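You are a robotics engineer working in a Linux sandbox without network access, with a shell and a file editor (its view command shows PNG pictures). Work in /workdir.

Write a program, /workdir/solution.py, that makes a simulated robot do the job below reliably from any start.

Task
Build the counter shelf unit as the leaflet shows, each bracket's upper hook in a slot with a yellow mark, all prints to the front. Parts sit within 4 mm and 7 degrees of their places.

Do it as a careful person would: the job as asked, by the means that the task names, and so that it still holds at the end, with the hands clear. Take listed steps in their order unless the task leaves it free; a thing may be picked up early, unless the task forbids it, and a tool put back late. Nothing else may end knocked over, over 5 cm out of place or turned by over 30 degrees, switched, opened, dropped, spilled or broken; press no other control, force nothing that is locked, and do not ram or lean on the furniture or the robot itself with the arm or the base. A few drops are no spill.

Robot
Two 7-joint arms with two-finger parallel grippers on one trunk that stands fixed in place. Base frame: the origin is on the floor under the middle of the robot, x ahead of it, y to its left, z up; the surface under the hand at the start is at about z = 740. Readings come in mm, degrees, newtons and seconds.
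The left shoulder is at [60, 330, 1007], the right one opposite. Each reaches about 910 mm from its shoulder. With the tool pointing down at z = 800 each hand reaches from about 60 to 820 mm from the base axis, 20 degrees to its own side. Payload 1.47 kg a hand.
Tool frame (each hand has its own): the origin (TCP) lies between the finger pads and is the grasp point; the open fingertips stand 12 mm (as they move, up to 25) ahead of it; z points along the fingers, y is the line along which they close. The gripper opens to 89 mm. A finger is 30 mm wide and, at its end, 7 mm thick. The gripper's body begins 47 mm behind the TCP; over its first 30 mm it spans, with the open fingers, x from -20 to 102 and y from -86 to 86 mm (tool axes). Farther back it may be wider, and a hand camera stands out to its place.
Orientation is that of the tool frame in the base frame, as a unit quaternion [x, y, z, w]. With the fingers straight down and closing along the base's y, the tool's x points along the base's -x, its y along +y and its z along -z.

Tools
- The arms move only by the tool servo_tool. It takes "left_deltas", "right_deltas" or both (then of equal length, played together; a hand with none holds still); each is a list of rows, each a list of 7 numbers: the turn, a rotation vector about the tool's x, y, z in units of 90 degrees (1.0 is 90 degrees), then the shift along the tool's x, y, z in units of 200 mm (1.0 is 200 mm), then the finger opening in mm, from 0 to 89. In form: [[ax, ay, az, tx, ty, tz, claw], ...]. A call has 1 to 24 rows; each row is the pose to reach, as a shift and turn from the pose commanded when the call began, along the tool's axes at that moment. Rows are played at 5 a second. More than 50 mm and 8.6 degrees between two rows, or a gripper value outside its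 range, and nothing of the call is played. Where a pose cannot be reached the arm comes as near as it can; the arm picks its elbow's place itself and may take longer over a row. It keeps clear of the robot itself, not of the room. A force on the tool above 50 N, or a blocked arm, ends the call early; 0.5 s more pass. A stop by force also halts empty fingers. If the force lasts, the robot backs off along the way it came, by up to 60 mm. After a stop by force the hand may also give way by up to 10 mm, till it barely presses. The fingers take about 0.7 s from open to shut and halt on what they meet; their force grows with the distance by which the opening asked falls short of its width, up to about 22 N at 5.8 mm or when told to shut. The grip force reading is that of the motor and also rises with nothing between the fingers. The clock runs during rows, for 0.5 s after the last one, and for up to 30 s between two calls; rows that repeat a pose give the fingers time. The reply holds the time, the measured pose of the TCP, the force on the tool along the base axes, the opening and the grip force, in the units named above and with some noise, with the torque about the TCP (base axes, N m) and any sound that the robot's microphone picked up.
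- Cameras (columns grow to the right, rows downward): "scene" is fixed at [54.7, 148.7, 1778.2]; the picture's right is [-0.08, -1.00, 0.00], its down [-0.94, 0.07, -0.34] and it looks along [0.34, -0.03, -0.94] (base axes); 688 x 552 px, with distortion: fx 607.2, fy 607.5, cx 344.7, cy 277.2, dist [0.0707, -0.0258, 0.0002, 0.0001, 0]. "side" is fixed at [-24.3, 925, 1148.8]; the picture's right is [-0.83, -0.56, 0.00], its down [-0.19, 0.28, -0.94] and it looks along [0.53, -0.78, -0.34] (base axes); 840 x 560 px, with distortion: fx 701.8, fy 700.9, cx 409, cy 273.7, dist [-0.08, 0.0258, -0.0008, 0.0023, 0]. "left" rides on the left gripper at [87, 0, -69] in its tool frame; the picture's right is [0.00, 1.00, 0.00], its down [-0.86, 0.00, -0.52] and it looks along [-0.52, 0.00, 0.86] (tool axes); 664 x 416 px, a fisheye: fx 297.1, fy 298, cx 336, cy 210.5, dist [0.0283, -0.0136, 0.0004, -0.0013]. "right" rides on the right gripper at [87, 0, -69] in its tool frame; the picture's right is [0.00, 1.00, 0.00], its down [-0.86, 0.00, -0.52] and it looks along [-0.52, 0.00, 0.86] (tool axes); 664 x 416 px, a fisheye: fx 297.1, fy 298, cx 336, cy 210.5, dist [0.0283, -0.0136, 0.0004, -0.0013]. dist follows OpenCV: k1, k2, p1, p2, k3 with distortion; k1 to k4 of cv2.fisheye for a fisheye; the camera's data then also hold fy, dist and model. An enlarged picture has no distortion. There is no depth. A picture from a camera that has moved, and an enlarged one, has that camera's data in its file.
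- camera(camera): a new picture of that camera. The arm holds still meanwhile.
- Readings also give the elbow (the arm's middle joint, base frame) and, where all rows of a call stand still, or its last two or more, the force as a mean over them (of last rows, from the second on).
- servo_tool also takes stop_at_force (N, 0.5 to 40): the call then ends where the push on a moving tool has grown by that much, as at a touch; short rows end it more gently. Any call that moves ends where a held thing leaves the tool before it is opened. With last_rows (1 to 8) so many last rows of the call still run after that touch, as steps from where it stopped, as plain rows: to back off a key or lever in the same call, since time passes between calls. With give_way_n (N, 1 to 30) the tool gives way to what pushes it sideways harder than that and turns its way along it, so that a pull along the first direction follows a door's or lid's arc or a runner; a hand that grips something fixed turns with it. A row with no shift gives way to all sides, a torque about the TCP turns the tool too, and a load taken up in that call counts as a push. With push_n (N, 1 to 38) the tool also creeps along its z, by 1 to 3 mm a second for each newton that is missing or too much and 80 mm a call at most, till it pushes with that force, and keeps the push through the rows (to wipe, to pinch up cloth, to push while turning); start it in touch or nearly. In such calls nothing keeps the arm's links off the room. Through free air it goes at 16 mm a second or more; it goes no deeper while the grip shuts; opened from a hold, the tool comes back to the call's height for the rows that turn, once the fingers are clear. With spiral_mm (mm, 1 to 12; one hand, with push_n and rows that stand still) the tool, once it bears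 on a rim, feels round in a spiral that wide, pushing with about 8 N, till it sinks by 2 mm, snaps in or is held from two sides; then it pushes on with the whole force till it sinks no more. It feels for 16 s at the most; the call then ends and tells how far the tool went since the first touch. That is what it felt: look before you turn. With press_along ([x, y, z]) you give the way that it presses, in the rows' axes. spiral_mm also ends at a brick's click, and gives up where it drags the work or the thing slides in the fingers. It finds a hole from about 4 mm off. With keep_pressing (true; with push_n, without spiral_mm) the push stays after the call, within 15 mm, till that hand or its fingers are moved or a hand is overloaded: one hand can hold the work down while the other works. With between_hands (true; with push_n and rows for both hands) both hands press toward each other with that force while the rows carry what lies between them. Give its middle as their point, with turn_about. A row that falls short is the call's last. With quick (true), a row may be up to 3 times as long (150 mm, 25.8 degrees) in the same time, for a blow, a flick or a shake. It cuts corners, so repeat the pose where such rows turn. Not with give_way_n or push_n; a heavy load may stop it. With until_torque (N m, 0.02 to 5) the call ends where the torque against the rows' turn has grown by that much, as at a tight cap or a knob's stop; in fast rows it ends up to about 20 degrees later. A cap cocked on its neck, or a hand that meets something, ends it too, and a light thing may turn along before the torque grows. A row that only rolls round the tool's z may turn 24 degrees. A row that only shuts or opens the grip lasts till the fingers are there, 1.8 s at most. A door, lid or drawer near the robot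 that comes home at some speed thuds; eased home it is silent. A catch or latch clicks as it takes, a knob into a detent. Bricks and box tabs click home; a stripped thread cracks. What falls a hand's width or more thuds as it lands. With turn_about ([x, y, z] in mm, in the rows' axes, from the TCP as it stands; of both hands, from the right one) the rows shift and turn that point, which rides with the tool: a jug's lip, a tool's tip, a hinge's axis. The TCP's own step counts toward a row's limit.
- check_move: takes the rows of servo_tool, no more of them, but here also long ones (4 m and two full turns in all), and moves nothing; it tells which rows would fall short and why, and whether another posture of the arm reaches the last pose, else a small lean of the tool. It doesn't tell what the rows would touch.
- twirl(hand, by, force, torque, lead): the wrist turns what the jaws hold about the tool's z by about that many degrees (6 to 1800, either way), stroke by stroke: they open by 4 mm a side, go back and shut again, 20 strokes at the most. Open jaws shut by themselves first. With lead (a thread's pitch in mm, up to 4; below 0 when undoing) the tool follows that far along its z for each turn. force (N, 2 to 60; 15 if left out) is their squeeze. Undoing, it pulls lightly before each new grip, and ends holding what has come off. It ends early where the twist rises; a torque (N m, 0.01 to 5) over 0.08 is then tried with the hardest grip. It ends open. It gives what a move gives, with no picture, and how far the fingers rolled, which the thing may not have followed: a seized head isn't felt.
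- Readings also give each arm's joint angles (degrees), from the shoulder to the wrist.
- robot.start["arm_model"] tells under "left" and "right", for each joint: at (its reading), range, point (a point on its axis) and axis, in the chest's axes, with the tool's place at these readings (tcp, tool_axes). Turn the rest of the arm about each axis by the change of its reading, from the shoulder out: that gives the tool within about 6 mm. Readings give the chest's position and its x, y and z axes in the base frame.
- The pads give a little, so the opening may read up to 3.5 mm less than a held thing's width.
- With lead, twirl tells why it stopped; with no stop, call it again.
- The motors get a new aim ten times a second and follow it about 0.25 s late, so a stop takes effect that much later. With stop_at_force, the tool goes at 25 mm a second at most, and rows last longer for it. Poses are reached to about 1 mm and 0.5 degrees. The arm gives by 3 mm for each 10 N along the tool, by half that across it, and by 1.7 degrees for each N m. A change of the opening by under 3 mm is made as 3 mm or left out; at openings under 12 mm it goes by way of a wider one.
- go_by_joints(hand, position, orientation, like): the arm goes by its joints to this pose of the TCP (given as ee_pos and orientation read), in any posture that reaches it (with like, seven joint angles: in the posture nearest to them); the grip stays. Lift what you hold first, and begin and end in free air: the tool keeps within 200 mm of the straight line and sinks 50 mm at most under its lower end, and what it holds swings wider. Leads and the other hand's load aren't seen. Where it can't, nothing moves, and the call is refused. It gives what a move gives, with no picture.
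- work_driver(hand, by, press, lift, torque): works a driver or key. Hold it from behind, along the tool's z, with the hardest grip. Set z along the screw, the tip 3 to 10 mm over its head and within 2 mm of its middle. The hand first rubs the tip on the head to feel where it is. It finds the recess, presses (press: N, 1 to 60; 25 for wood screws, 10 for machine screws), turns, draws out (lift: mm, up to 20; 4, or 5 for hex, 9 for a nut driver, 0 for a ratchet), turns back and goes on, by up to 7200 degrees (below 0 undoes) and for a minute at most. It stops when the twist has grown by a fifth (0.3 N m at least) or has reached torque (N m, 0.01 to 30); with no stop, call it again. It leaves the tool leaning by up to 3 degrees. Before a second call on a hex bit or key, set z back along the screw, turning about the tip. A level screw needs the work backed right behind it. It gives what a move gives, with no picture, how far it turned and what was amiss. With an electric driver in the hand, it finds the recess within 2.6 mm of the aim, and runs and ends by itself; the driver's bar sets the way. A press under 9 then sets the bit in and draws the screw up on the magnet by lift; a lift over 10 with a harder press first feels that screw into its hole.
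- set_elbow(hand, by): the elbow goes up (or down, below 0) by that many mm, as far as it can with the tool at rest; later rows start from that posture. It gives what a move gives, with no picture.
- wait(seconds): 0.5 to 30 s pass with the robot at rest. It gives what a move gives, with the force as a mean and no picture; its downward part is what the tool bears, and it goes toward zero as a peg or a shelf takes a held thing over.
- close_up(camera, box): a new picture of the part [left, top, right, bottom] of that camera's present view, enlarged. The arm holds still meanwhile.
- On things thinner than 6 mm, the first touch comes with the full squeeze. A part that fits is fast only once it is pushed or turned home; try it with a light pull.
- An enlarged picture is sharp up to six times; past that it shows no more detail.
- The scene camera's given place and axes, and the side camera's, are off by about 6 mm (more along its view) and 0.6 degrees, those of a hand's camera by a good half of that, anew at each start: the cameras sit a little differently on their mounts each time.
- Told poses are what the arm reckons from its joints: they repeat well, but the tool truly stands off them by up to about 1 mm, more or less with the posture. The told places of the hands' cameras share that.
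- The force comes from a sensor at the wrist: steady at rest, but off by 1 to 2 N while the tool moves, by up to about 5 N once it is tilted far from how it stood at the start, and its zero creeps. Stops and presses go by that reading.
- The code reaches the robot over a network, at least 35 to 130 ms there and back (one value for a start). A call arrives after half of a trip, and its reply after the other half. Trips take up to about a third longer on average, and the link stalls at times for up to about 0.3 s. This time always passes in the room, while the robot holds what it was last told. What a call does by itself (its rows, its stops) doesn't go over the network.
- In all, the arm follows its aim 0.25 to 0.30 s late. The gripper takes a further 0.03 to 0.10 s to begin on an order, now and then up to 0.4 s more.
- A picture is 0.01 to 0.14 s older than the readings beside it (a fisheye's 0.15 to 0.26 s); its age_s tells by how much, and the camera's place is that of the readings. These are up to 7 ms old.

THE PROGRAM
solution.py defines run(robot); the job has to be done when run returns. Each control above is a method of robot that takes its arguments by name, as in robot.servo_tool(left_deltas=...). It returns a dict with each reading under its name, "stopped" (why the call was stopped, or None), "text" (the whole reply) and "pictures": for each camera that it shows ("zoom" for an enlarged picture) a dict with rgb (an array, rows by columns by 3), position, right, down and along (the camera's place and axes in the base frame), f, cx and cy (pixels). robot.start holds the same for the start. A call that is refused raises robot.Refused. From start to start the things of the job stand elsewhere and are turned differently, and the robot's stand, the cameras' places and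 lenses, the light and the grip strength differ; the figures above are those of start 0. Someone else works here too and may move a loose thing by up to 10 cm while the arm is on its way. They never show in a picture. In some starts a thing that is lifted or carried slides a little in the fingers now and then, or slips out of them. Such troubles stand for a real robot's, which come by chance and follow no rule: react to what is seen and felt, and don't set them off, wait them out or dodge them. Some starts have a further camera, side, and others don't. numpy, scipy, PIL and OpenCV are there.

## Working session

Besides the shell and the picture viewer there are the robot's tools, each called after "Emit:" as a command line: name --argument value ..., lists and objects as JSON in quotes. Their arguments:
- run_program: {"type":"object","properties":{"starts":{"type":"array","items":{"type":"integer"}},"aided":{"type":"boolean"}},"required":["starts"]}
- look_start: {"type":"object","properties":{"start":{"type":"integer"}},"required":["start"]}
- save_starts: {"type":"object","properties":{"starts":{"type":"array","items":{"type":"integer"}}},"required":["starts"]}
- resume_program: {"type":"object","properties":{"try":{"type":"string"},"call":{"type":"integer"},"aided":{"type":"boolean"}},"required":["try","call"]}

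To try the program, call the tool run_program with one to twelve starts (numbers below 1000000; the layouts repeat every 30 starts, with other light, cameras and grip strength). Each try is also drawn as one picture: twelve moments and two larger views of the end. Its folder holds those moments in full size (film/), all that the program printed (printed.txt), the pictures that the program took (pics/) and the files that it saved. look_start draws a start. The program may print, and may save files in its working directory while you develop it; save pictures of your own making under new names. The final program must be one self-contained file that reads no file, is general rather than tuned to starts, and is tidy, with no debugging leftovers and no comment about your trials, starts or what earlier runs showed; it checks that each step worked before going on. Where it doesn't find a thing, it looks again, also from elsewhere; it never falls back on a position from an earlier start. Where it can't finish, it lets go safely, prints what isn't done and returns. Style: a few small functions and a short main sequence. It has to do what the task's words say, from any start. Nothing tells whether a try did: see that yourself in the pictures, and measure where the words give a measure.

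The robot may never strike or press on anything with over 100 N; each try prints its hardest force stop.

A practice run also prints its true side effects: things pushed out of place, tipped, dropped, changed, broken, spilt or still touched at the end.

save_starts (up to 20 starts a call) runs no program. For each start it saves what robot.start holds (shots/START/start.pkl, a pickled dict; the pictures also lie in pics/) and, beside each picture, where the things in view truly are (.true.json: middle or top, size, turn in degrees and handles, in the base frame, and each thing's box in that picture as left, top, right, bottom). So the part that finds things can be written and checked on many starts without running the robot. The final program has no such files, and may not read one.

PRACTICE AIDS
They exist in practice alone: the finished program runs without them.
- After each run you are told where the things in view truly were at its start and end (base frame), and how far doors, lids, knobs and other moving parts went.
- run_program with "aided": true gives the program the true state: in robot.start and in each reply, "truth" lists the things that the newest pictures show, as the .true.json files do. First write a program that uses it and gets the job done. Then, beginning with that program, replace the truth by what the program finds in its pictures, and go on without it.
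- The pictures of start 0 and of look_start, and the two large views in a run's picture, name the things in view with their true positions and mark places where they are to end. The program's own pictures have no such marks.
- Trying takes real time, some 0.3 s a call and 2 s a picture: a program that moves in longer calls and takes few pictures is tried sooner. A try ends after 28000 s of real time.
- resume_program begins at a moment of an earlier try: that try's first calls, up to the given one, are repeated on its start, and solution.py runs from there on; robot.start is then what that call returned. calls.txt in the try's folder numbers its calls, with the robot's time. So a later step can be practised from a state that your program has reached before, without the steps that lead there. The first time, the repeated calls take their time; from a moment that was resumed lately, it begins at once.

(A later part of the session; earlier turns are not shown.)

```bash
cd /workdir; cat src/f_find.py
```

```text
# ---------------------------------------------------------------- finding parts on the table

PARTS = {"shelf": 2, "panel": 2, "fence": 3, "divider": 4, "bracket": 4, "header": 1, "upright": 2}
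RACKS = {"plate rack": 1, "small rack": 1, "holder": 1}
TINTS = {"base": (-1.5, 0, 1), "upright": (-1.5, 0, 0.7), "shelf": (-6, 0, 6.3), "header": (-2, 3, -1), "fence": (-1, 3, -2),
         "panel": (-1, 0, 2), "divider": (-2, 0, 2), "bracket": (1.5, -2.5, 1), **dict.fromkeys(RACKS, (3, 0, -3))}

# How parts rest: length and width of a level section, its heights over the table, the part's pose under its middle
STANCES = {
    "base": [(240, 18, [41], pose())],
    "upright": [(21, 21, [70, 100, 150, 200, 225], pose())],
    "shelf": [(223, 92, [15], pose())],
    "fence": [(190, 3, [33], pose(z=6))],
    "panel": [(187, 3, [100], pose(z=6))],
    "divider": [(66, 3, [41], pose(z=4))],
    "bracket": [(82, 3, [44], pose(46.4, 0, 46))],
    "header": [(240, 4, [70], pose(z=4)), (240, 55, [15], pose(0, 44, 12, rx=90)), (240, 55, [15], pose(0, -44, 12, rx=-90))],
    "plate rack": [(300, 210, [18], pose())], "small rack": [(252, 115, [22], pose())], "holder": [(244, 50, [18], pose())],
}


def likeness(view, kind):
    """For each pixel, how much more of a part's colour it has than the table, up to 1, and how well it is lit."""
    table = view.project(np.mgrid[230:850:15, -450:520:15, TABLE:TABLE + 1].reshape(3, -1).T).astype(int)
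    shown = np.zeros(view.rgb.shape[:2], np.uint8)
    shown[tuple(table.clip(0, np.subtract(shown.shape[::-1], 1)).T[::-1])] = 1
    colours = np.log(view.rgb + 0.1 * np.median(view.rgb) + 2)
    colours -= np.median(colours[shown * uncovered(view, []) > 0], 0)
    light = (0.1 + cv2.blur(np.float32(colours[..., 0] > -0.5), (65, 65))) ** 3
    return np.tanh(colours @ np.float32(TINTS[kind])).clip(-0.1), light


def uncovered(view, things):
    """A mask of the picture without its rim, the fingers and the things."""
    mask, lens = np.zeros(view.rgb.shape[:2], np.uint8), view.picture
    cv2.circle(mask[4:-4, 4:-4], (int(lens["cx"]), int(lens["cy"])), int(1.07 * lens["f"]), 1, -1)
    for place, boxes in [*view.blocks[:-1], *((t.pose, t.shape.boxes) for t in things)]:
        for low, high in boxes:
            spots = view.project(apply(place, skin([(low - 2, high + 2)], 30)))
            cv2.fillConvexPoly(mask, cv2.convexHull(np.int32(spots)), 0)
    return mask


class Atlas:
    """Survey pictures thrown onto level planes, where whatever has that height coincides in all of them."""

    CELL, HALF, MIDDLE = 3.0, 210, (530, 90)

    def __init__(self, views, kind, masked=()):
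        self.layers = []
        for view in views:
            like, light = likeness(view, kind)
            weight = light * uncovered(view, masked)
            self.layers.append((view, np.dstack([like * weight, weight])))

    def plane(self, height):
        """How much each spot at a height over the table looks like the part.  Near views count most."""
        steps = np.arange(-self.HALF, self.HALF) * self.CELL
        x, y = np.meshgrid(steps + self.MIDDLE[0], steps + self.MIDDLE[1])
        points, total = np.dstack([x, y, np.full_like(x, TABLE + height)]), np.float32([0, 0.2])
        for view, layer in self.layers:
            far = np.float32(norm(points - view.camera()[:3, 3], axis=-1, keepdims=True))
            total = total + view.sample(layer, view.project(points)) * (500 / far.clip(380)) ** 4
        return total[..., 0] / total[..., 1]

    def guesses(self, length, width, heights, count):
        """The frames on the table in which a rectangle of the part's colour stands out most, with scores."""
        tint = np.mean([self.plane(height) for height in heights], 0)
        found = []
        for yaw in np.arange(0, 180, max(2, 500 // length)):
            turn = cv2.getRotationMatrix2D((self.HALF, self.HALF), float(yaw), 1)
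            score = standing_out(cv2.warpAffine(tint, turn, tint.shape), round(length / self.CELL), round(width / self.CELL))
            for row, column in np.argwhere((score == cv2.dilate(score, np.ones((7, 7)))) & (score > 0.06)):
                place = pose(*self.MIDDLE, TABLE, rz=yaw)
                place[:3, 3] = apply(place, [(column - self.HALF) * self.CELL, (row - self.HALF) * self.CELL, 0])
                if 205 < place[0, 3] < 900 and -420 < place[1, 3] < 620:
                    found.append((score[row, column], place))
        best = []
        for score, place in sorted(found, key=lambda f: -f[0]):
            if len(best) < count and all(np.any(np.abs(apply(inv(b), place[:3, 3])[:2]) > (length / 2 + 8, width / 2 + 12))
                                         for _, b in best):
                best.append((score, place))
        return best


def standing_out(image, length, width):
    """By how much a rectangle about each pixel exceeds its four borders."""
    third = cv2.blur(image, (length // 3 | 1, width | 1))
    thirds = [np.roll(third, k * (length // 3), 1) for k in (-1, 0, 1)]
    side, end = cv2.blur(image, (length | 1, 3)), cv2.blur(image, (3, width | 1))
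    borders = [np.roll(side, s * (width // 2 + 3), 0) for s in SIDES] + [np.roll(end, s * (length // 2 + 3), 1) for s in SIDES]
    worst = np.max([np.minimum(*pair) for pair in itertools.combinations(borders, 2)] if width > 6 else borders, 0)
    return (np.mean(thirds, 0) + np.min(thirds, 0) - np.mean(borders, 0) - worst) / 2


def hiders(thing, things):
    """What may hide a thing: all the others, but for another guess at the same thing."""
    return [t for t in things if t.kind != thing.kind or norm(t.middle() - thing.middle()) > 12]


def at_rest(thing):
    """Whether a thing stands or lies on the table in one of its usual ways."""
    return any(norm(thing.pose[2, :3] - stance[2, :3]) < 0.13 and abs(thing.pose[2, 3] - TABLE - stance[2, 3]) < 6
               for *_, stance in STANCES.get(thing.kind, ()))


def leeway(thing, shift, turn):
    """How far off a loose thing may be, in its own axes."""
    if not at_rest(thing):
        size = np.diff(thing.shape.bounds, axis=0)[0]
        return np.r_[shift, shift, shift, np.minimum(np.degrees(2 * shift / np.sqrt(size @ size - size ** 2)), 3 * shift)]
    upward = np.abs(thing.pose[2, :3]) > 0.8
    rise, lean = {"header": (5, 3), "panel": (0.7, (2.5, 0.3, 1)), "fence": (0.7, (1.5, 0.3, 1)),
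                  "divider": (0.7, (1.5, 0.4, 1)), "bracket": (0.7, (1.5, 0.7, 1))}.get(thing.kind, (0.7, 0.3))
    return np.r_[np.where(upward, rise, shift), np.where(upward, turn, lean)]


def nearest_views(views, thing, count):
    points = apply(thing.pose, skin([thing.shape.bounds], 40))
    return sorted(views, key=lambda v: -v.sees(points, []).mean() ** 2 / norm(v.camera()[:3, 3] - thing.middle()))[:count]


def overlap(a, b):
    """Whether the middle of either thing lies within the other."""
    return any(gaps(apply(inv(t.pose), [u.middle()]), t.shape.bounds[None])[0] < 8 for t, u in ((a, b), (b, a)))


def rivals(a, b):
    """Whether two things cannot both be there."""
    return overlap(a, b) and (a.kind == b.kind or at_rest(a) and at_rest(b) and (a.kind in RACKS) == (b.kind in RACKS))


def best_apart(found, count, known):
    """Of things with their merits, the best few that are good enough and lie clear of each other and of those known."""
    chosen = []
    for merit, thing in sorted(found, key=lambda f: -f[0]):
        if merit > 0.5 and not any(rivals(thing, other) for other in known + chosen):
            chosen.append(thing)
            thing.merit = merit  #D
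    return chosen[:count]


def find_resting(views, kind, count, known):
    """Things of a kind that rest in the usual way, with their merits; the search goes on until so many are sure."""
    atlas, found = Atlas(views, kind), []
    guesses = [(rank, score, place, stance) for *section, stance in STANCES[kind]
               for rank, (score, place) in enumerate(atlas.guesses(*section, count + 14))]
    for rank, score, place, stance in sorted(guesses, key=lambda g: g[0]):
        if rank > count + 1 and len(best_apart([f for f in found if f[0] > 0.6], count, known)) == count:
            break
        for turn in range(0, 360, {"upright": 45, "base": 180, "shelf": 180, "bracket": 180, "header": 180}.get(kind, 360)):
            guess = Thing(kind, place @ pose(rz=turn) @ stance)
            if not any(rivals(guess, other) for other in known):
                spread = leeway(guess, 7, 12) if kind == "upright" else leeway(guess, 4, 2)
                thing = fit(guess, nearest_views(views, guess, 5), hiders(guess, known), spread)
                found.append((thing.match + 0.5 * score, thing))
    return found


def stencil(kind):
    """Points on a part's middle plane, from its middle: the first half on the part, the second half just round it."""
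    low, high = SHAPES[kind].bounds
    flat = np.arange(3) != (high - low).argmin()
    points = RANDOM.uniform(low - 10, high + 10, (4000, 3))
    gap = gaps(points[:, flat], SHAPES[kind].boxes[..., flat])
    return (np.vstack([points[(gap < -0.5) & (gap > -18)][:90], points[(gap > 3) & (gap < 10)][:90]]) - (low + high) / 2) * flat


def climb(score, middles, turns):
    """Improve many poses by small random steps, and drop the worst of them as it goes.  Gives them best first."""
    merit, count = score(middles, turns), len(middles)
    for stage in range(150):
        size = RANDOM.choice([0.15, 0.4, 1.0], (len(merit), 1)) * 0.99 ** stage
        moved = middles + RANDOM.normal(size=middles.shape) * 14 * size
        turned = Rotation.from_rotvec(RANDOM.normal(size=middles.shape) * 0.45 * size).as_matrix() @ turns
        tried = score(moved, turned)
        better = tried > merit
        middles[better], turns[better], merit[better] = moved[better], turned[better], tried[better]
        keep = np.argsort(-merit)[:int(count * 0.985 ** stage)]
        middles, turns, merit = middles[keep], turns[keep], merit[keep]
    return zip(merit, middles, turns)


def stray_guesses(atlas, earlier, kind, relief, count):
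    """Poses, resting anyhow on the known things, in which a part's colour is new since the earlier atlas; with scores."""
    step, points = np.array([atlas.CELL, atlas.CELL, 6.0]), stencil(kind)
    corner = np.r_[np.subtract(atlas.MIDDLE, atlas.HALF * atlas.CELL), TABLE]
    volume = np.dstack([np.float16(atlas.plane(h) - earlier.plane(h).clip(0)).T for h in np.arange(48) * step[2]])

    def score(middles, turns):
        spots = points @ turns.transpose(0, 2, 1) + middles[:, None]
        cells = np.int16((spots - corner) / step + 0.5).clip(0, np.subtract(volume.shape, 1))
        on, beside = np.split(np.float32(volume[cells[..., 0], cells[..., 1], cells[..., 2]]), 2, 1)
        body = spots[:, :len(points) // 2]
        hover = relief.headroom(body[:, ::2])[0].min(1) - np.ptp(SHAPES[kind].bounds, axis=0).min() / 2
        unlikely = 0.006 * hover.clip(0) + 0.02 * (TABLE - body[..., 2].min(1)).clip(0) + (middles[:, 0] < 210)
        return on.mean(1) - 0.5 * on.std(1) - 0.6 * beside.mean(1) - unlikely

    spots = RANDOM.uniform((210, -420, TABLE), (900, 620, TABLE + 280), (400000, 3))
    odds = np.float64(volume[tuple(np.int16((spots - corner) / step).T)]).clip(0.02) ** 3
    odds *= np.exp(-np.abs(relief.headroom(spots)[0]) / 40)
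    best = []
    for merit, middle, turn in climb(score, RANDOM.choice(spots, 3000, p=odds / odds.sum()), Rotation.random(3000, RANDOM).as_matrix()):
        guess = Thing(kind, frame(middle, turn.T) @ pose(*-SHAPES[kind].bounds.mean(0)))
        if len(best) < count and all(distance(guess, other) > 18 for _, other in best):
            best.append((merit, guess))
    return best


def distance(a, b):
    """How far apart the bounds of two things lie, whichever way round they are."""
    return norm(a.corners()[:, None] - b.corners(), axis=-1).min(1).max()


def flips(kind):
    """The turns that bring a part's bounds onto themselves; those of the first half keep its top up."""
    middle = pose(*SHAPES[kind].bounds.mean(0))
    return [middle @ pose(ry=over) @ pose(rz=turn) @ inv(middle)
            for over in (0, 180) for turn in range(0, 360, 90 if kind == "upright" else 180)]


def best_fit(kind, places, views, others):
    return max((fit(t, views, others, leeway(t, 7, 3)) for t in (Thing(kind, place) for place in places)), key=lambda t: t.match)


def find_strays(views, kind, count, known, outset):
    """Things of a kind that lie anyhow, with their merits.  The outset is the views and things from before the work."""
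    def atlas(views, things):
        tint = unit(np.array(TINTS[kind]))
        return Atlas(views, kind, [t for t in things if t.kind == "leaflet" or unit(np.array(TINTS[t.kind])) @ tint > 0.7])

    relief, found = Relief(known, apply(pose(550, 100), rim(450, 800, 0))[:, 0], TABLE, None), []
    for score, guess in stray_guesses(atlas(views, known), atlas(*outset), kind, relief, count + 7):
        near = nearest_views(views, guess, 5)
        thing = best_fit(kind, [pose(z=-drop) @ guess.pose for drop in (0, 12, 24)], near, known)
        thing = best_fit(kind, [thing.pose @ flip for flip in flips(kind)], near, known)
        found.append((thing.match + 0.3 * score, thing))
        print("   stray", kind, "%.2f %.2f" % (score, thing.match), guess.middle().round(), thing.middle().round())  #D
    return found


def find_leaflet(views, base, known):
    seeds = [pose(base.middle()[0] + x, base.middle()[1] + y, TABLE, rz=-90) for x in (130, 180, 230) for y in (-70, 0, 70)]
    views = sorted(views, key=lambda v: norm(v.camera()[:3, 3] - seeds[4][:3, 3]))[:3]
    return max((fit(Thing("leaflet", seed), views, known, (25, 20, 1, 0.3, 0.3, 3)) for seed in seeds), key=lambda t: t.match)


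# The face that carries a print or marks: its points along the part, across it, and half the part's thickness
FACES = {"fence": (np.arange(-92, 92, 0.7), np.arange(18, 28.5, 0.7), 1.5),
         "header": (np.arange(-110, 110, 0.7), np.arange(25, 65, 0.7), 2.0),
         "upright": (np.arange(50, 225, 0.7), np.arange(-8, 8.1, 0.7), 10.0)}


def face_colours(thing, view, others):
    """The log colours of a thing's front in a picture, and which of them show."""
    along, across, half = FACES[thing.kind]
    x, z = np.meshgrid(along, across)[::-1 if thing.kind == "upright" else 1]
    points = apply(thing.pose, np.dstack([x, np.full_like(x, -half), z]))
    seen = view.sees(points.reshape(-1, 3), [thing, *others]).reshape(x.shape)
    facing = unit(thing.middle() - view.camera()[:3, 3]) @ thing.pose[:3, 1]
    colours = cv2.GaussianBlur(view.sample(view.rgb, view.project(points)), (0, 0), 1.3)
    return np.log(colours + 0.05 * np.median(view.rgb) + 2), seen & (facing > 0.2)


def printed(thing, views, others):
    """Above zero if the pictures show a print or marks where the thing should have them, below if they show none."""
    strengths = []
    for view in views if thing.kind in FACES else ():
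        colours, seen = face_colours(thing, view, others)
        if seen.mean() > 0.4:
            strengths.append(np.percentile(norm(colours - cv2.blur(colours, (35, 1)), axis=-1)[seen], 90))
    return 1.5 * np.clip(np.mean(strengths) - 0.26, -0.2, 0.2) if strengths else 0.0


def yellowness(post, views, others):
    """How yellow the front of an upright shows round each slot."""
    marks = [post.marks]
    for colours, seen in (face_colours(post, view, others) for view in views):
        yellow = colours @ [0.5, 0.5, -1]
        yellow = (yellow - np.median(yellow)) * seen
        marks.append([np.percentile(yellow[:, np.abs(FACES["upright"][0] - z) < 9], 85) for z in SLOTS])
    return np.max(marks, 0)
```

```bash
cd /workdir; cat src/g_bench.py
```

```text
# ---------------------------------------------------------------- the bench

SURVEY = [(380, -300, 0), (610, -280, 0), (600, -30, 0), (380, -50, 0), (170, -170, 60),
          (380, 460, 0), (610, 430, 0), (610, 170, 0), (380, 200, 0), (170, 130, -60)]
NEAR_EDGE = np.array([(0, -400, 0), (0, 400, 0)])
GAZES = np.array([pose(rz=side) @ pose(rx=roll) @ tool_pose((0, 0, 0), 0, lean)
                  for side in range(0, 360, 20) for lean in range(-40, 71, 10) for roll in (-30, -15, 0, 15, 30)])


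class Bench:
    """The hands, and what is known of the things before them."""

    def __init__(self, robot):
        self.hands = [Hand(robot, "left"), Hand(robot, "right")]
        self.hands[0].mate, self.hands[1].mate = self.hands[::-1]
        self.loose, self.built, self.fixed = [], [], []
        self.area, self.floor, self.outset = NEAR_EDGE, TABLE + POST_TOP, None

    def things(self):
        return self.loose + self.built + self.fixed

    def holder(self):
        return next((hand for hand in self.hands if hand.load), None)

    def missing(self, counts):
        """How many things of each kind are not accounted for."""
        there = [t.kind for t in self.things() + [hand.load for hand in self.hands if hand.load]]
        return {kind: count - there.count(kind) for kind, count in counts.items() if count > there.count(kind)}

    def relief(self, hand=None, without=None):
        """What a hand has to keep clear of; that takes in the other hand while it holds something."""
        afloat = apply(hand.mate.pose, hand.mate.points()) if hand and hand.mate.load else None
        return Relief([t for t in self.things() if t is not without], self.area, self.floor, afloat)

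    def travel(self, hand, goal):
        """Bring a hand through free air to a pose, or as near as it gets."""
        for _ in range(2):
            arrived = hand.play(route(hand, goal, self.relief(hand)))
            if hand.stopped:
                raise Trouble("the hand was stopped on its way")
            hand.raise_elbow()
            if arrived:
                break

    def withdraw(self, hand, way, least=0):
        """Draw a hand back in a straight line until it is clear."""
        poses = [pose(*way * (least + more)) @ hand.pose for more in range(0, 200, 10)]
        merit = crowding(hand, poses, hand.points(), self.relief(hand)).clip(1) + 5 * (strain(hand, poses) > 1)
        hand.move(poses[merit.argmin()], 5, stop_at_force=12)

    def park(self, hand):
        if norm(vector(inv(hand.home) @ hand.pose)) > 10:
            self.travel(hand, hand.home)
            hand.untwist()

    def retreat(self):
        """Draw both hands back from whatever they are at and park them, an empty one first."""
        hands = sorted(self.hands, key=lambda hand: (bool(hand.load), -hand.pose[2, 3]))
        for hand in hands:
            self.withdraw(hand, -hand.pose[:3, 2] if hand.mate.load else UP)
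        for hand in hands:
            self.park(hand)

    def go(self, hand, goal):
        """Travel, with the other hand out of the way."""
        self.park(hand.mate)
        self.travel(hand, goal)

    def overview(self, shift=0.0):
        """Pictures of the table from above, each taken by the free hand that gets there more easily."""
        views = []
        for x, y, side in SURVEY:
            goal = tool_pose((x - abs(shift) / 2, y + shift, 1160), side, 25)
            hand = min(self.hands, key=lambda h: (bool(h.load), -h.side * y))
            if hand.side * y > 0 or strain(hand, goal)[0] < 0.9:
                hand.claw = 89.0
                self.go(hand, goal)
                views.append(hand.look())
        return views

    def gaze(self, hand, target, azimuth, slope, side=None, mate_path=None):
        """An easy pose whose camera sees a point from about the given direction, or None."""
        relief, points = self.relief(), hand.points()
        for steeper, far in sorted(itertools.product((0, 10, 20, 30), (280, 340, 410, 480)), key=lambda c: 8 * c[0] + c[1]):
            back = (pose(rz=azimuth) @ pose(ry=-min(slope + steeper, 88)))[:3, 0]
            sight = -back @ GAZES[:, :3, :3] @ CAMERA[:3, :3]
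            framed = (np.abs(sight[:, 0]) < 0.45) & (sight[:, 1] > -0.4) & (sight[:, 1] < 0.03) & (sight[:, 2] > 0)
            poses, sight = GAZES[framed], sight[framed]
            poses[:, :3, 3] = target + far * back - poses[:, :3, :3] @ CAMERA[:3, 3]
            turn, effort = poses[:, :3, 0] @ (hand.pose if side is None else pose(rz=side))[:3, 0], strain(hand, poses)
            cost = 2 * effort + (3 if side is not None else 0.5) * (1 - turn) + poses[:, 2, 2] - 6 * sight[:, 2]
            good = (effort < 0.8) & (np.abs(hand.posture(poses)[4]) < 160)
            good &= arm_gap(hand, poses, hand.mate.home if mate_path is None else mate_path) > 240
            best = poses[good][np.argsort(cost[good])[:25]]
            best = best[crowding(hand, best, points, relief) == 0] if len(best) else best
            if len(best):
                return best[0]
        return None

    def close_ups(self, thing):
        """Two close-ups of a thing by the nearer free hand, from its two sides if they can be reached."""
        hand = min(self.hands, key=lambda h: (bool(h.load), norm(thing.middle() - h.shoulder) - 60 * h.side))
        views = []
        for turn in (20, 200, -30, 150, 90, -90):
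            goal = self.gaze(hand, thing.middle(), heading(thing.pose[:3, 1]) + turn, 50) if len(views) < 2 else None
            if goal is not None:
                self.go(hand, goal)
                views.append(hand.look(thing.corners()))
        return views

    def peer(self, hand, thing, focus):
        """Close-ups of a thing near some points, from either side of where the hand is, without turning it."""
        start, relief, points = hand.pose, self.relief(hand), hand.points()
        along = unit(np.cross(UP - 0.3 * start[:3, 2], start[:3, 1]))
        axes = np.transpose([along, start[:3, 1], np.cross(start[:3, 1], along)])
        edges = apply(thing.pose, thing.shape.edges.mean(1))
        edges = edges[np.all((edges > focus.min(0) - 1) & (edges < focus.max(0) + 1), 1)][::3]

        def merit(tool):
            view = hand.view(tool)
            seen = view.sees(edges, [thing, *hiders(thing, self.things())]).mean()
            return seen / norm(view.camera()[:3, 3] - focus.mean(0)) / (1 + norm(tool[:3, 3] - start[:3, 3]) / 300)

        views = []
        for side in SIDES:
            shifts = itertools.product((-130, -65, 0, 65), (45 * side, 80 * side), (0, 40, 90))
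            poses = np.array([pose(*axes @ shift) @ start for shift in shifts])
            poses = poses[(strain(hand, poses) < 1) & (crowding(hand, poses, points, relief) <= 1)]
            self.travel(hand, max(poses, key=merit, default=start))
            views.append(hand.look(focus))
        self.travel(hand, start)
        return views

    def post_watcher(self, hand, path):
        """Bring the other hand to where it sees, from the side of one finger, what a hand holds along a path."""
        watcher, loads = hand.mate, [Thing(hand.load.kind, tool @ hand.load.pose) for tool in path]
        target = np.mean([load.middle() for load in loads], 0)

        def merit(tool):
            view = watcher.view(tool)
            seen = [view.sees(apply(load.pose, load.shape.edges[::5, 0]), [load, *self.things()]).mean() for load in loads]
            ray = view.camera()[:3, 3] - target
            return np.mean(seen) * (0.3 + abs(unit(ray) @ hand.pose[:3, 1])) / np.sqrt(norm(ray))

        azimuths = heading(hand.pose[:3, 1]) + np.array([-65, -45, -22, 0, 22, 45, 65]) + RANDOM.uniform(-8, 8)
        poses = [self.gaze(watcher, target, azimuth, 30, mate_path=path) for azimuth in (*azimuths, *azimuths + 180)]
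        poses = [tool for tool in poses if tool is not None]
        if poses:
            self.travel(watcher, max(poses, key=merit))


def find_base(views):
    """The base, or None.  It is judged by each picture alone, since the cameras' seats may not be known yet."""
    def merit(base):
        return np.mean([fit(base, [view], [], leeway(base, 4, 2)).match for view in nearest_views(views, base, 5)])

    best = sorted(find_resting(views, "base", 1, []), key=lambda found: -found[0])[:5]
    score, base = max(((merit(base), base) for _, base in best), key=lambda found: found[0], default=(0, None))
    return base if score > FOUND else None


def follow_base(bench, views):
    """If the base has been moved, so has whatever is built on it."""
    base = bench.built[0]
    found = fit(base, nearest_views(views, base, 5), bench.built[1:], leeway(base, 4, 2))
    if found.match < FOUND and (guess := find_base(views)) and distance(guess, base) < 180:
        move = guess.pose @ inv(base.pose)
        riders = [Thing(t.kind, move @ t.pose) for t in bench.built[1:]]
        found = fit(guess, nearest_views(views, guess, 5), riders, leeway(guess, 2, 1))
    if found.match > FOUND and distance(found, base) > 4:
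        move = found.pose @ inv(base.pose)
        for thing in bench.built:
            thing.pose = move @ thing.pose


def count_parts(bench, views, seat):
    """Keep the loose things that the views still show and look for the rest; once work is on at a seat, anywhere."""
    follow_base(bench, views)
    for thing in list(bench.loose):
        found = fit(thing, nearest_views(views, thing, 5), hiders(thing, bench.things()), leeway(thing, 2, 1))
        if not thing.match or found.match < 0.38 or distance(found, thing) > 6:
            bench.loose.remove(thing)
            print("   gone", thing.kind, found.match, distance(found, thing))  #D
    for kind, count in bench.missing({**RACKS, **PARTS}).items():
        found = find_resting(views, kind, count, bench.things())
        if seat and kind in PARTS:
            found += find_strays(views, kind, count, bench.things(), bench.outset)
        if seat and kind == seat.kind:
            part = seat.seen(nearest_views(views, seat.filled(), 5), bench.things())
            found += [(part.match + 0.1, part)]
        bench.loose += best_apart(found, count, bench.loose + bench.built)
    bench.area = np.vstack([bench.area, *(t.corners() for t in bench.built + bench.loose if t.kind not in RACKS)])
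    bench.floor = TABLE + POST_TOP * ("upright" in bench.missing(PARTS))
    print([(t.kind[:3], round(t.match, 2), *t.middle().round().astype(int).tolist()) for t in bench.things()], bench.missing(PARTS))  #D


def look_round(bench, views, seat=None):
    """Count the parts, with more pictures from other places as long as any are missing."""
    for shift in np.array([0, 70, -70]) + (RANDOM.uniform(-25, 25) if seat else 0):
        if shift or not views:
            views += bench.overview(shift)
        count_parts(bench, views, seat)
        if not bench.missing(PARTS):
            break


def seat_camera(bench, hand, views):
    """Learn how a camera sits on its hand by looking at the base from all round."""
    base = Thing("base", bench.built[0].pose)
    views = [view for view in views if view.hand is hand and view.sees(base.corners(), []).all()]
    away = heading(base.middle() - hand.shoulder)
    for spin, azimuth in ((-130, -150), (-45, -100), (45, 100), (130, 150)):
        goal = bench.gaze(hand, base.middle(), away + azimuth, 65, away + spin)
        if goal is not None:
            bench.go(hand, goal)
            views.append(hand.look(base.corners()))
    calibrate(hand, base, views, bench.loose)
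    bench.built[0].pose = base.pose


def take_stock(bench):
    """Find the base, the leaflet and every part: roughly at first, and anew once the cameras' seats are known."""
    for hand in bench.hands:
        hand.shift((0, 0, 1130 - hand.pose[2, 3]))
    views = []
    for shift in (0, 70, -70):
        views += bench.overview(shift)
        if base := find_base(views):
            break
    else:
        raise Trouble("the base is not to be seen")
    bench.built = [base]
    count_parts(bench, views, None)
    bench.fixed = [find_leaflet(views, base, bench.things())]
    for hand in bench.hands:
        seat_camera(bench, hand, views)
    bench.loose, bench.area = [], NEAR_EDGE
    look_round(bench, views)
    bench.fixed = [find_leaflet(views, base, bench.built + bench.loose)]
    bench.outset = views[:len(SURVEY)], [Thing(t.kind, t.pose) for t in bench.things()]
```

```bash
cd /workdir; cat src/h_grasp.py
```

```text
# ---------------------------------------------------------------- grasps and seats

class Grasp:
    """Fingers that straddle a part from a point on its border, their lowest corner that deep.

    They may come at it rolled about their width; the part then swings into line as they shut."""

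    def __init__(self, border, depth, side, lean, width, play, cost=0.0, roll=0):
        tip = border @ tool_pose((0, 0, 15 * abs(np.sin(np.radians(lean))) - depth), side, lean)
        self.pose, self.depth, self.width = tip @ pose(z=-fingertip(width)), depth, width
        self.aim = tip @ pose(z=-depth / 2, rx=roll) @ pose(z=depth / 2 - fingertip(width))
        self.wedge = depth * abs(np.sin(np.radians(roll)))
        self.claw, self.cost = min(round(width + play + self.wedge), 89), cost + abs(lean) / 25 + abs(roll) / 15


@functools.cache
def grasps_from_above(kind):
    """The grasps with which a part is best set into its place."""
    top = SHAPES[kind].bounds[1, 2]
    if kind == "upright":
        return [Grasp(pose(z=top), 48, side, lean, 34 if side % 180 else 20, 26, 0.5 * bool(side % 180))
                for side in (0, 90, 180, 270) for lean in range(-30, 61, 10)]
    if kind == "shelf":
        return [Grasp(pose(0, y, 30), 14, side, lean, 80, 9, -y / 20)
                for y in (0, -8, -15) for side in (90, 270) for lean in range(-20, 21, 5)]
    depths, middle, shifts, steepest = {
        "fence": ([13], 0, (0, 20, 45), 20), "divider": ([19], 0, (0, 10), 40), "bracket": ([20], -48, (0, 12), 40),
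        "panel": ([38, 29, 20, 14], 0, (0, 20, 40, 55), 35), "header": ([38], 0, (0, 20, 40, 60), 40)}[kind]
    return [Grasp(pose(middle + x, 0, top), depth, side, lean, 4 if kind == "header" else 3, 13 if depths[0] < 25 else 20,
                  abs(x) / 25 + (depths[0] - depth) / 6)
            for depth in depths for x in {*shifts, *np.negative(shifts)} for side in (0, 180)
            for lean in range(-steepest, steepest + 1, 5)]


@functools.cache
def grasps_anyhow(kind):
    """Further grasps for a part that lies down: across its width, and round any stretch of its border."""
    if kind == "shelf":
        return []
    if kind == "upright":
        return [Grasp(pose(z=z, rz=face) @ pose(y=-10, rx=90), 19, side, lean, 20 if face % 180 else 34, 20, abs(z - 116) / 60, roll)
                for z in (70, 116, 160) for face in range(0, 360, 90) for side in (90, 270)
                for lean in (-30, 0, 30) for roll in (-25, 0, 25)]
    (x0, y0, z0), (x1, y1, z1) = SHAPES[kind].boxes[0] if kind == "header" else SHAPES[kind].bounds
    middle, half, thick = pose((x0 + x1) / 2, 0, (z0 + z1) / 2), np.array([x1 - x0, z1 - z0]) / 2, y1 - y0
    spots = {"bracket": [(29, 0)], "divider": [(0, 90), (-17, 0), (17, 0)], "panel": []}.get(kind, [(x, 0) for x in range(-75, 76, 25)])
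    grasps = [Grasp(middle @ pose(x, rz=face) @ pose(y=y0, rx=90), thick + deeper, way + side, 0, round(2 * half[int(not way)], 1), 12,
                    abs(x) / 60 - deeper / 10)
              for x, way in spots for face in (0, 180) for side in (0, 180) for deeper in (0, 6)]
    for edge in range(4):
        length, reach = half if edge % 2 == 0 else half[::-1]
        for x, depth, side, lean, roll in itertools.product(np.linspace(-length, length, int(length / 15) + 2), (14, 26), (0, 180),
                                                           (-45, -20, 0, 20, 45), (-45, -25, 0, 25, 45)):
            border = middle @ pose(ry=90 * edge) @ pose(x, 0, reach)
            grasps.append(Grasp(border, depth, side, lean, thick, 14, abs(x) / 90 + (26 - depth) / 12, roll))
    body = skin(SHAPES[kind].boxes, 5)
    return [grasp for grasp in grasps if purchase(kind, inv(grasp.pose)) > 200
            and gaps(apply(inv(grasp.aim), body), finger_boxes(grasp.claw)).min() > 3]


@functools.cache
def face_points(kind):
    return skin(SHAPES[kind].boxes, 3)


def purchase(kind, load):
    """About how many square mm of a part, given in the tool's frame, lie between the pads."""
    x, _, z = apply(load, face_points(kind)).T
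    return 4 * np.sum((np.abs(x) < 15) & (np.abs(z - 7) < 18.5))


def symmetries(kind):
    """The ways round in which a part is just the same."""
    return flips(kind) if kind in ("panel", "divider") else [np.eye(4)]


class Seat:
    """A part's place: a pose over one carrier or between two.

    The way in lists x, y, z and cant from that pose: where the hand waits, the mouth, any corners, and home."""

    SPREADS = {"base": (1.5, 1.5, 0.8, 0.1, 0.1, 0.4), "upright": (1.2, 1.2, 0.8, 0.5, 0.5, 1.2), "shelf": (2, 2, 2, 1.5, 0.6, 0.7),
               "panel": (1.5, 1.5, 3, 0.6, 0.6, 0.5), "header": (2, 2, 3, 1.5, 1, 0.6), "bracket": (1.5, 1.5, 3, 2, 2, 3),
               "fence": (2, 1.5, 3, 2, 1, 0.6), "divider": (2, 1.5, 3, 2, 2, 1.5)}

    def __init__(self, name, carriers, offset, way, height=0.0):
        self.name, self.kind, self.carriers, self.offset, self.height = name, name.split()[-1], carriers, offset, height
        self.way, self.part = np.array(way, float), None

    def pose(self):
        points = [apply(t.pose, (0, 0, self.height)) for t in self.carriers]
        along = points[1] - points[0] if len(points) > 1 else self.carriers[0].pose[:3, 0]
        return pose(*np.mean(points, 0), rz=heading(along)) @ self.offset

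    def filled(self):
        return Thing(self.kind, self.pose())

    def seen(self, views, things):
        """The part in the seat as the views show it, with no match at all if it is not home."""
        found = fit(self.filled(), views, hiders(self.filled(), things), self.SPREADS[self.kind])
        note(self.filled(), found, views, "seated")  #D
        found.match *= bool(np.all(np.abs(vector(inv(self.pose()) @ found.pose)) < (6, 4, 4, 6, 4, 4)))
        return found

    def tool(self, load, stop):
        """The tool's pose that brings a load, given in the tool's frame, to a stop on the way."""
        return self.pose() @ pose(*stop[:3], ry=stop[3]) @ inv(load)

    def reached(self, hand):
        """The shift from the seat at which the hand holds its load."""
        return apply(inv(self.pose()), hand.held()[0].pose[:3, 3])

    def nudge(self, hand, by, step, force):
        """Shift the load along the seat's axes; False if it meets something."""
        return hand.shift(self.pose()[:3, :3] @ by, step, stop_at_force=force)

    def focus(self, carrier):
        """The corners of the space in which the part meets a carrier."""
        if carrier.kind == "upright":
            return apply(carrier.pose, list(itertools.product((-25, 25), (-25, 25), (self.height - 50, self.height + 15))))
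        return self.filled().corners(25)


# ---------------------------------------------------------------- choosing hands and grasps

def burden(hand, poses, claw, relief):
    """The cost of holding the hand at these poses; infinite if it cannot."""
    if (effort := strain(hand, poses).max()) > 1 or crowding(hand, poses, bare_hand(claw), relief).max() == 3:
        return np.inf
    spin, broken = np.abs(hand.posture(poses)[4]).max(), crowding(hand, poses, bare_hand(claw, 45), relief).max()
    shun = sum(5 * np.exp(-norm(vector(inv(bad) @ poses[0]) / [90, 90, 90, 20, 20, 20]) ** 2) for bad in hand.shunned)
    return 3 * effort ** 3 + (0, 0.2, 1.5, 9)[broken] + max(0, spin - 150) / 30 + shun


def taking_cost(hand, part, grasp, relief):
    tool = part.pose @ grasp.aim
    if tool[2, 2] > -0.1:
        return np.inf
    return grasp.cost + burden(hand, [tool, tool @ pose(z=-30), tool @ pose(z=-70), pose(z=70) @ tool], grasp.claw, relief)


def setting_cost(hand, seat, load, claw, relief):
    """The cost of setting a load, given in the tool's frame, and that load named the better way round for it."""
    def cost(named):
        poses = [seat.tool(named, stop) for stop in ((0, 0, 0, 0), *seat.way[:-1], (0, 0, 45, 0))]
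        return burden(hand, poses, claw, relief) if poses[0][2, 2] < 0.1 else np.inf

    return min(((cost(load @ turn), load @ turn) for turn in symmetries(seat.kind)), key=lambda option: option[0])


def settings(bench, seat):
    """For each hand, the grasps from above with which it can set a part, cheapest first."""
    relief = bench.relief()
    costs = {hand: [(setting_cost(hand, seat, inv(grasp.pose), grasp.claw, relief)[0], grasp) for grasp in grasps_from_above(seat.kind)]
             for hand in bench.hands}
    return {hand: sorted((c for c in options if c[0] < np.inf), key=lambda c: c[0] + c[1].cost) for hand, options in costs.items()}


def takeovers(kind, load, claw, options):
    """Of grasps with their costs, those that leave room for a hand that holds the load; with the load named to suit."""
    giver = np.vstack([BODY, finger_boxes(claw)])
    for (cost, grasp), turn in itertools.product(options, symmetries(kind)):
        tool = load @ turn @ grasp.pose
        if tool[2, 2] < 0.53 and norm(tool[:3, 3]) > 30:
            passes = (pose(z=ahead) @ tool @ pose(z=-back) for ahead, back in ((0, 0), (0, 25), (0, 55), (25, 0), (55, 0)))
            if all(gaps(apply(place, bare_hand(grasp.claw, -1)), giver).min() > 5 for place in passes):
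                yield cost + grasp.cost, grasp, load @ turn


def meeting(giver, tool, claw, relief):
    """An easy pose for the giver, at which the other hand can come to a pose in the giver's frame; None if there is none."""
    poses = np.tile(np.eye(4), (4000, 1, 1))
    poses[:, :3, :3], poses[:, :3, 3] = Rotation.random(4000, RANDOM).as_matrix(), RANDOM.uniform((330, -90, 1000), (540, 90, 1200), (4000, 3))
    arms = (giver, poses), (giver.mate, poses @ tool), (giver.mate, poses @ tool @ pose(z=-130))
    costs = sum(strain(hand, path) + (np.abs(hand.posture(path)[4]) / 150) ** 4 + 0.5 * path[:, 2, 2] for hand, path in arms)
    heels = [(path @ pose(z=-247))[:, 1, 3] for _, path in arms]
    for k in np.argsort(costs + 9 * (giver.side * (heels[0] - heels[1]) < 200))[:60]:
        if all(strain(hand, path[k])[0] < 0.8 and not crowding(hand, path[k], points, relief)[0]
               for (hand, path), points in zip(arms, (giver.points(), *[np.vstack([bare_hand(claw), 2 * LIMB])] * 2))):
            return poses[k]
    return None


def onward_cost(hand, seat, grasp, relief, options):
    """The cost of getting a part from a grasp into its seat: directly, or by way of the other hand."""
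    load = inv(grasp.pose)
    handed = next(takeovers(seat.kind, load, grasp.claw, options[hand.mate][:150]), (8,))[0] + 4
    return min(handed, setting_cost(hand, seat, load, grasp.claw, relief)[0] + 2)


def choose(bench, seat):
    """The part, hand and grasp that get a seat filled most easily.  A part that has fallen goes first."""
    options, plans, whole = settings(bench, seat), [], bench.relief()
    if not any(options.values()):
        raise Trouble(f"the place of the {seat.name} is out of reach")
    for part in sorted((t for t in bench.loose if t.kind == seat.kind), key=at_rest):
        relief, extra = bench.relief(without=part), 30 * at_rest(part)
        plans += [(extra + cost + taking_cost(hand, part, grasp, relief), part, hand, grasp)
                  for hand in bench.hands for cost, grasp in options[hand]]
        if min((plan[0] for plan in plans), default=np.inf) > extra + 12:
            takes = [(taking_cost(hand, part, grasp, relief), hand, grasp)
                     for hand in bench.hands for grasp in grasps_from_above(seat.kind) + grasps_anyhow(seat.kind)]
            plans += [(extra + cost + onward_cost(hand, seat, grasp, whole, options), part, hand, grasp)
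                      for cost, hand, grasp in sorted(takes, key=lambda take: take[0])[:25] if cost < np.inf]
    cost, *plan = min(plans, key=lambda plan: plan[0], default=(np.inf,))
    if cost == np.inf:
        raise Lost(f"no {seat.kind} is within reach")
    print(" plan", plan[1].name, round(cost, 1), vector(plan[2].pose), plan[2].claw, plan[2].wedge)  #D
    return plan


def choose_takeover(bench, giver, seat):
    """A grasp for the other hand, to set the part with or else to give it back with; the load named to suit; the meeting."""
    options, relief = settings(bench, seat), bench.relief()

    def with_return():
        for grasp in sorted((g for g in grasps_anyhow(seat.kind) + grasps_from_above(seat.kind) if not g.wedge), key=lambda g: g.cost):
            for _, _, load in takeovers(seat.kind, giver.load.pose, giver.grasp.claw, [(0, grasp)]):
                if onward_cost(giver.mate, seat, grasp, relief, options) < 12:
                    yield 0, grasp, load

    for _, grasp, load in itertools.chain(takeovers(seat.kind, giver.load.pose, giver.grasp.claw, options[giver.mate]), with_return()):
        place = meeting(giver, load @ grasp.pose, grasp.claw, relief)
        if place is not None:
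            return grasp, load, place
    raise Trouble(f"the {seat.kind} cannot be handed over")
```

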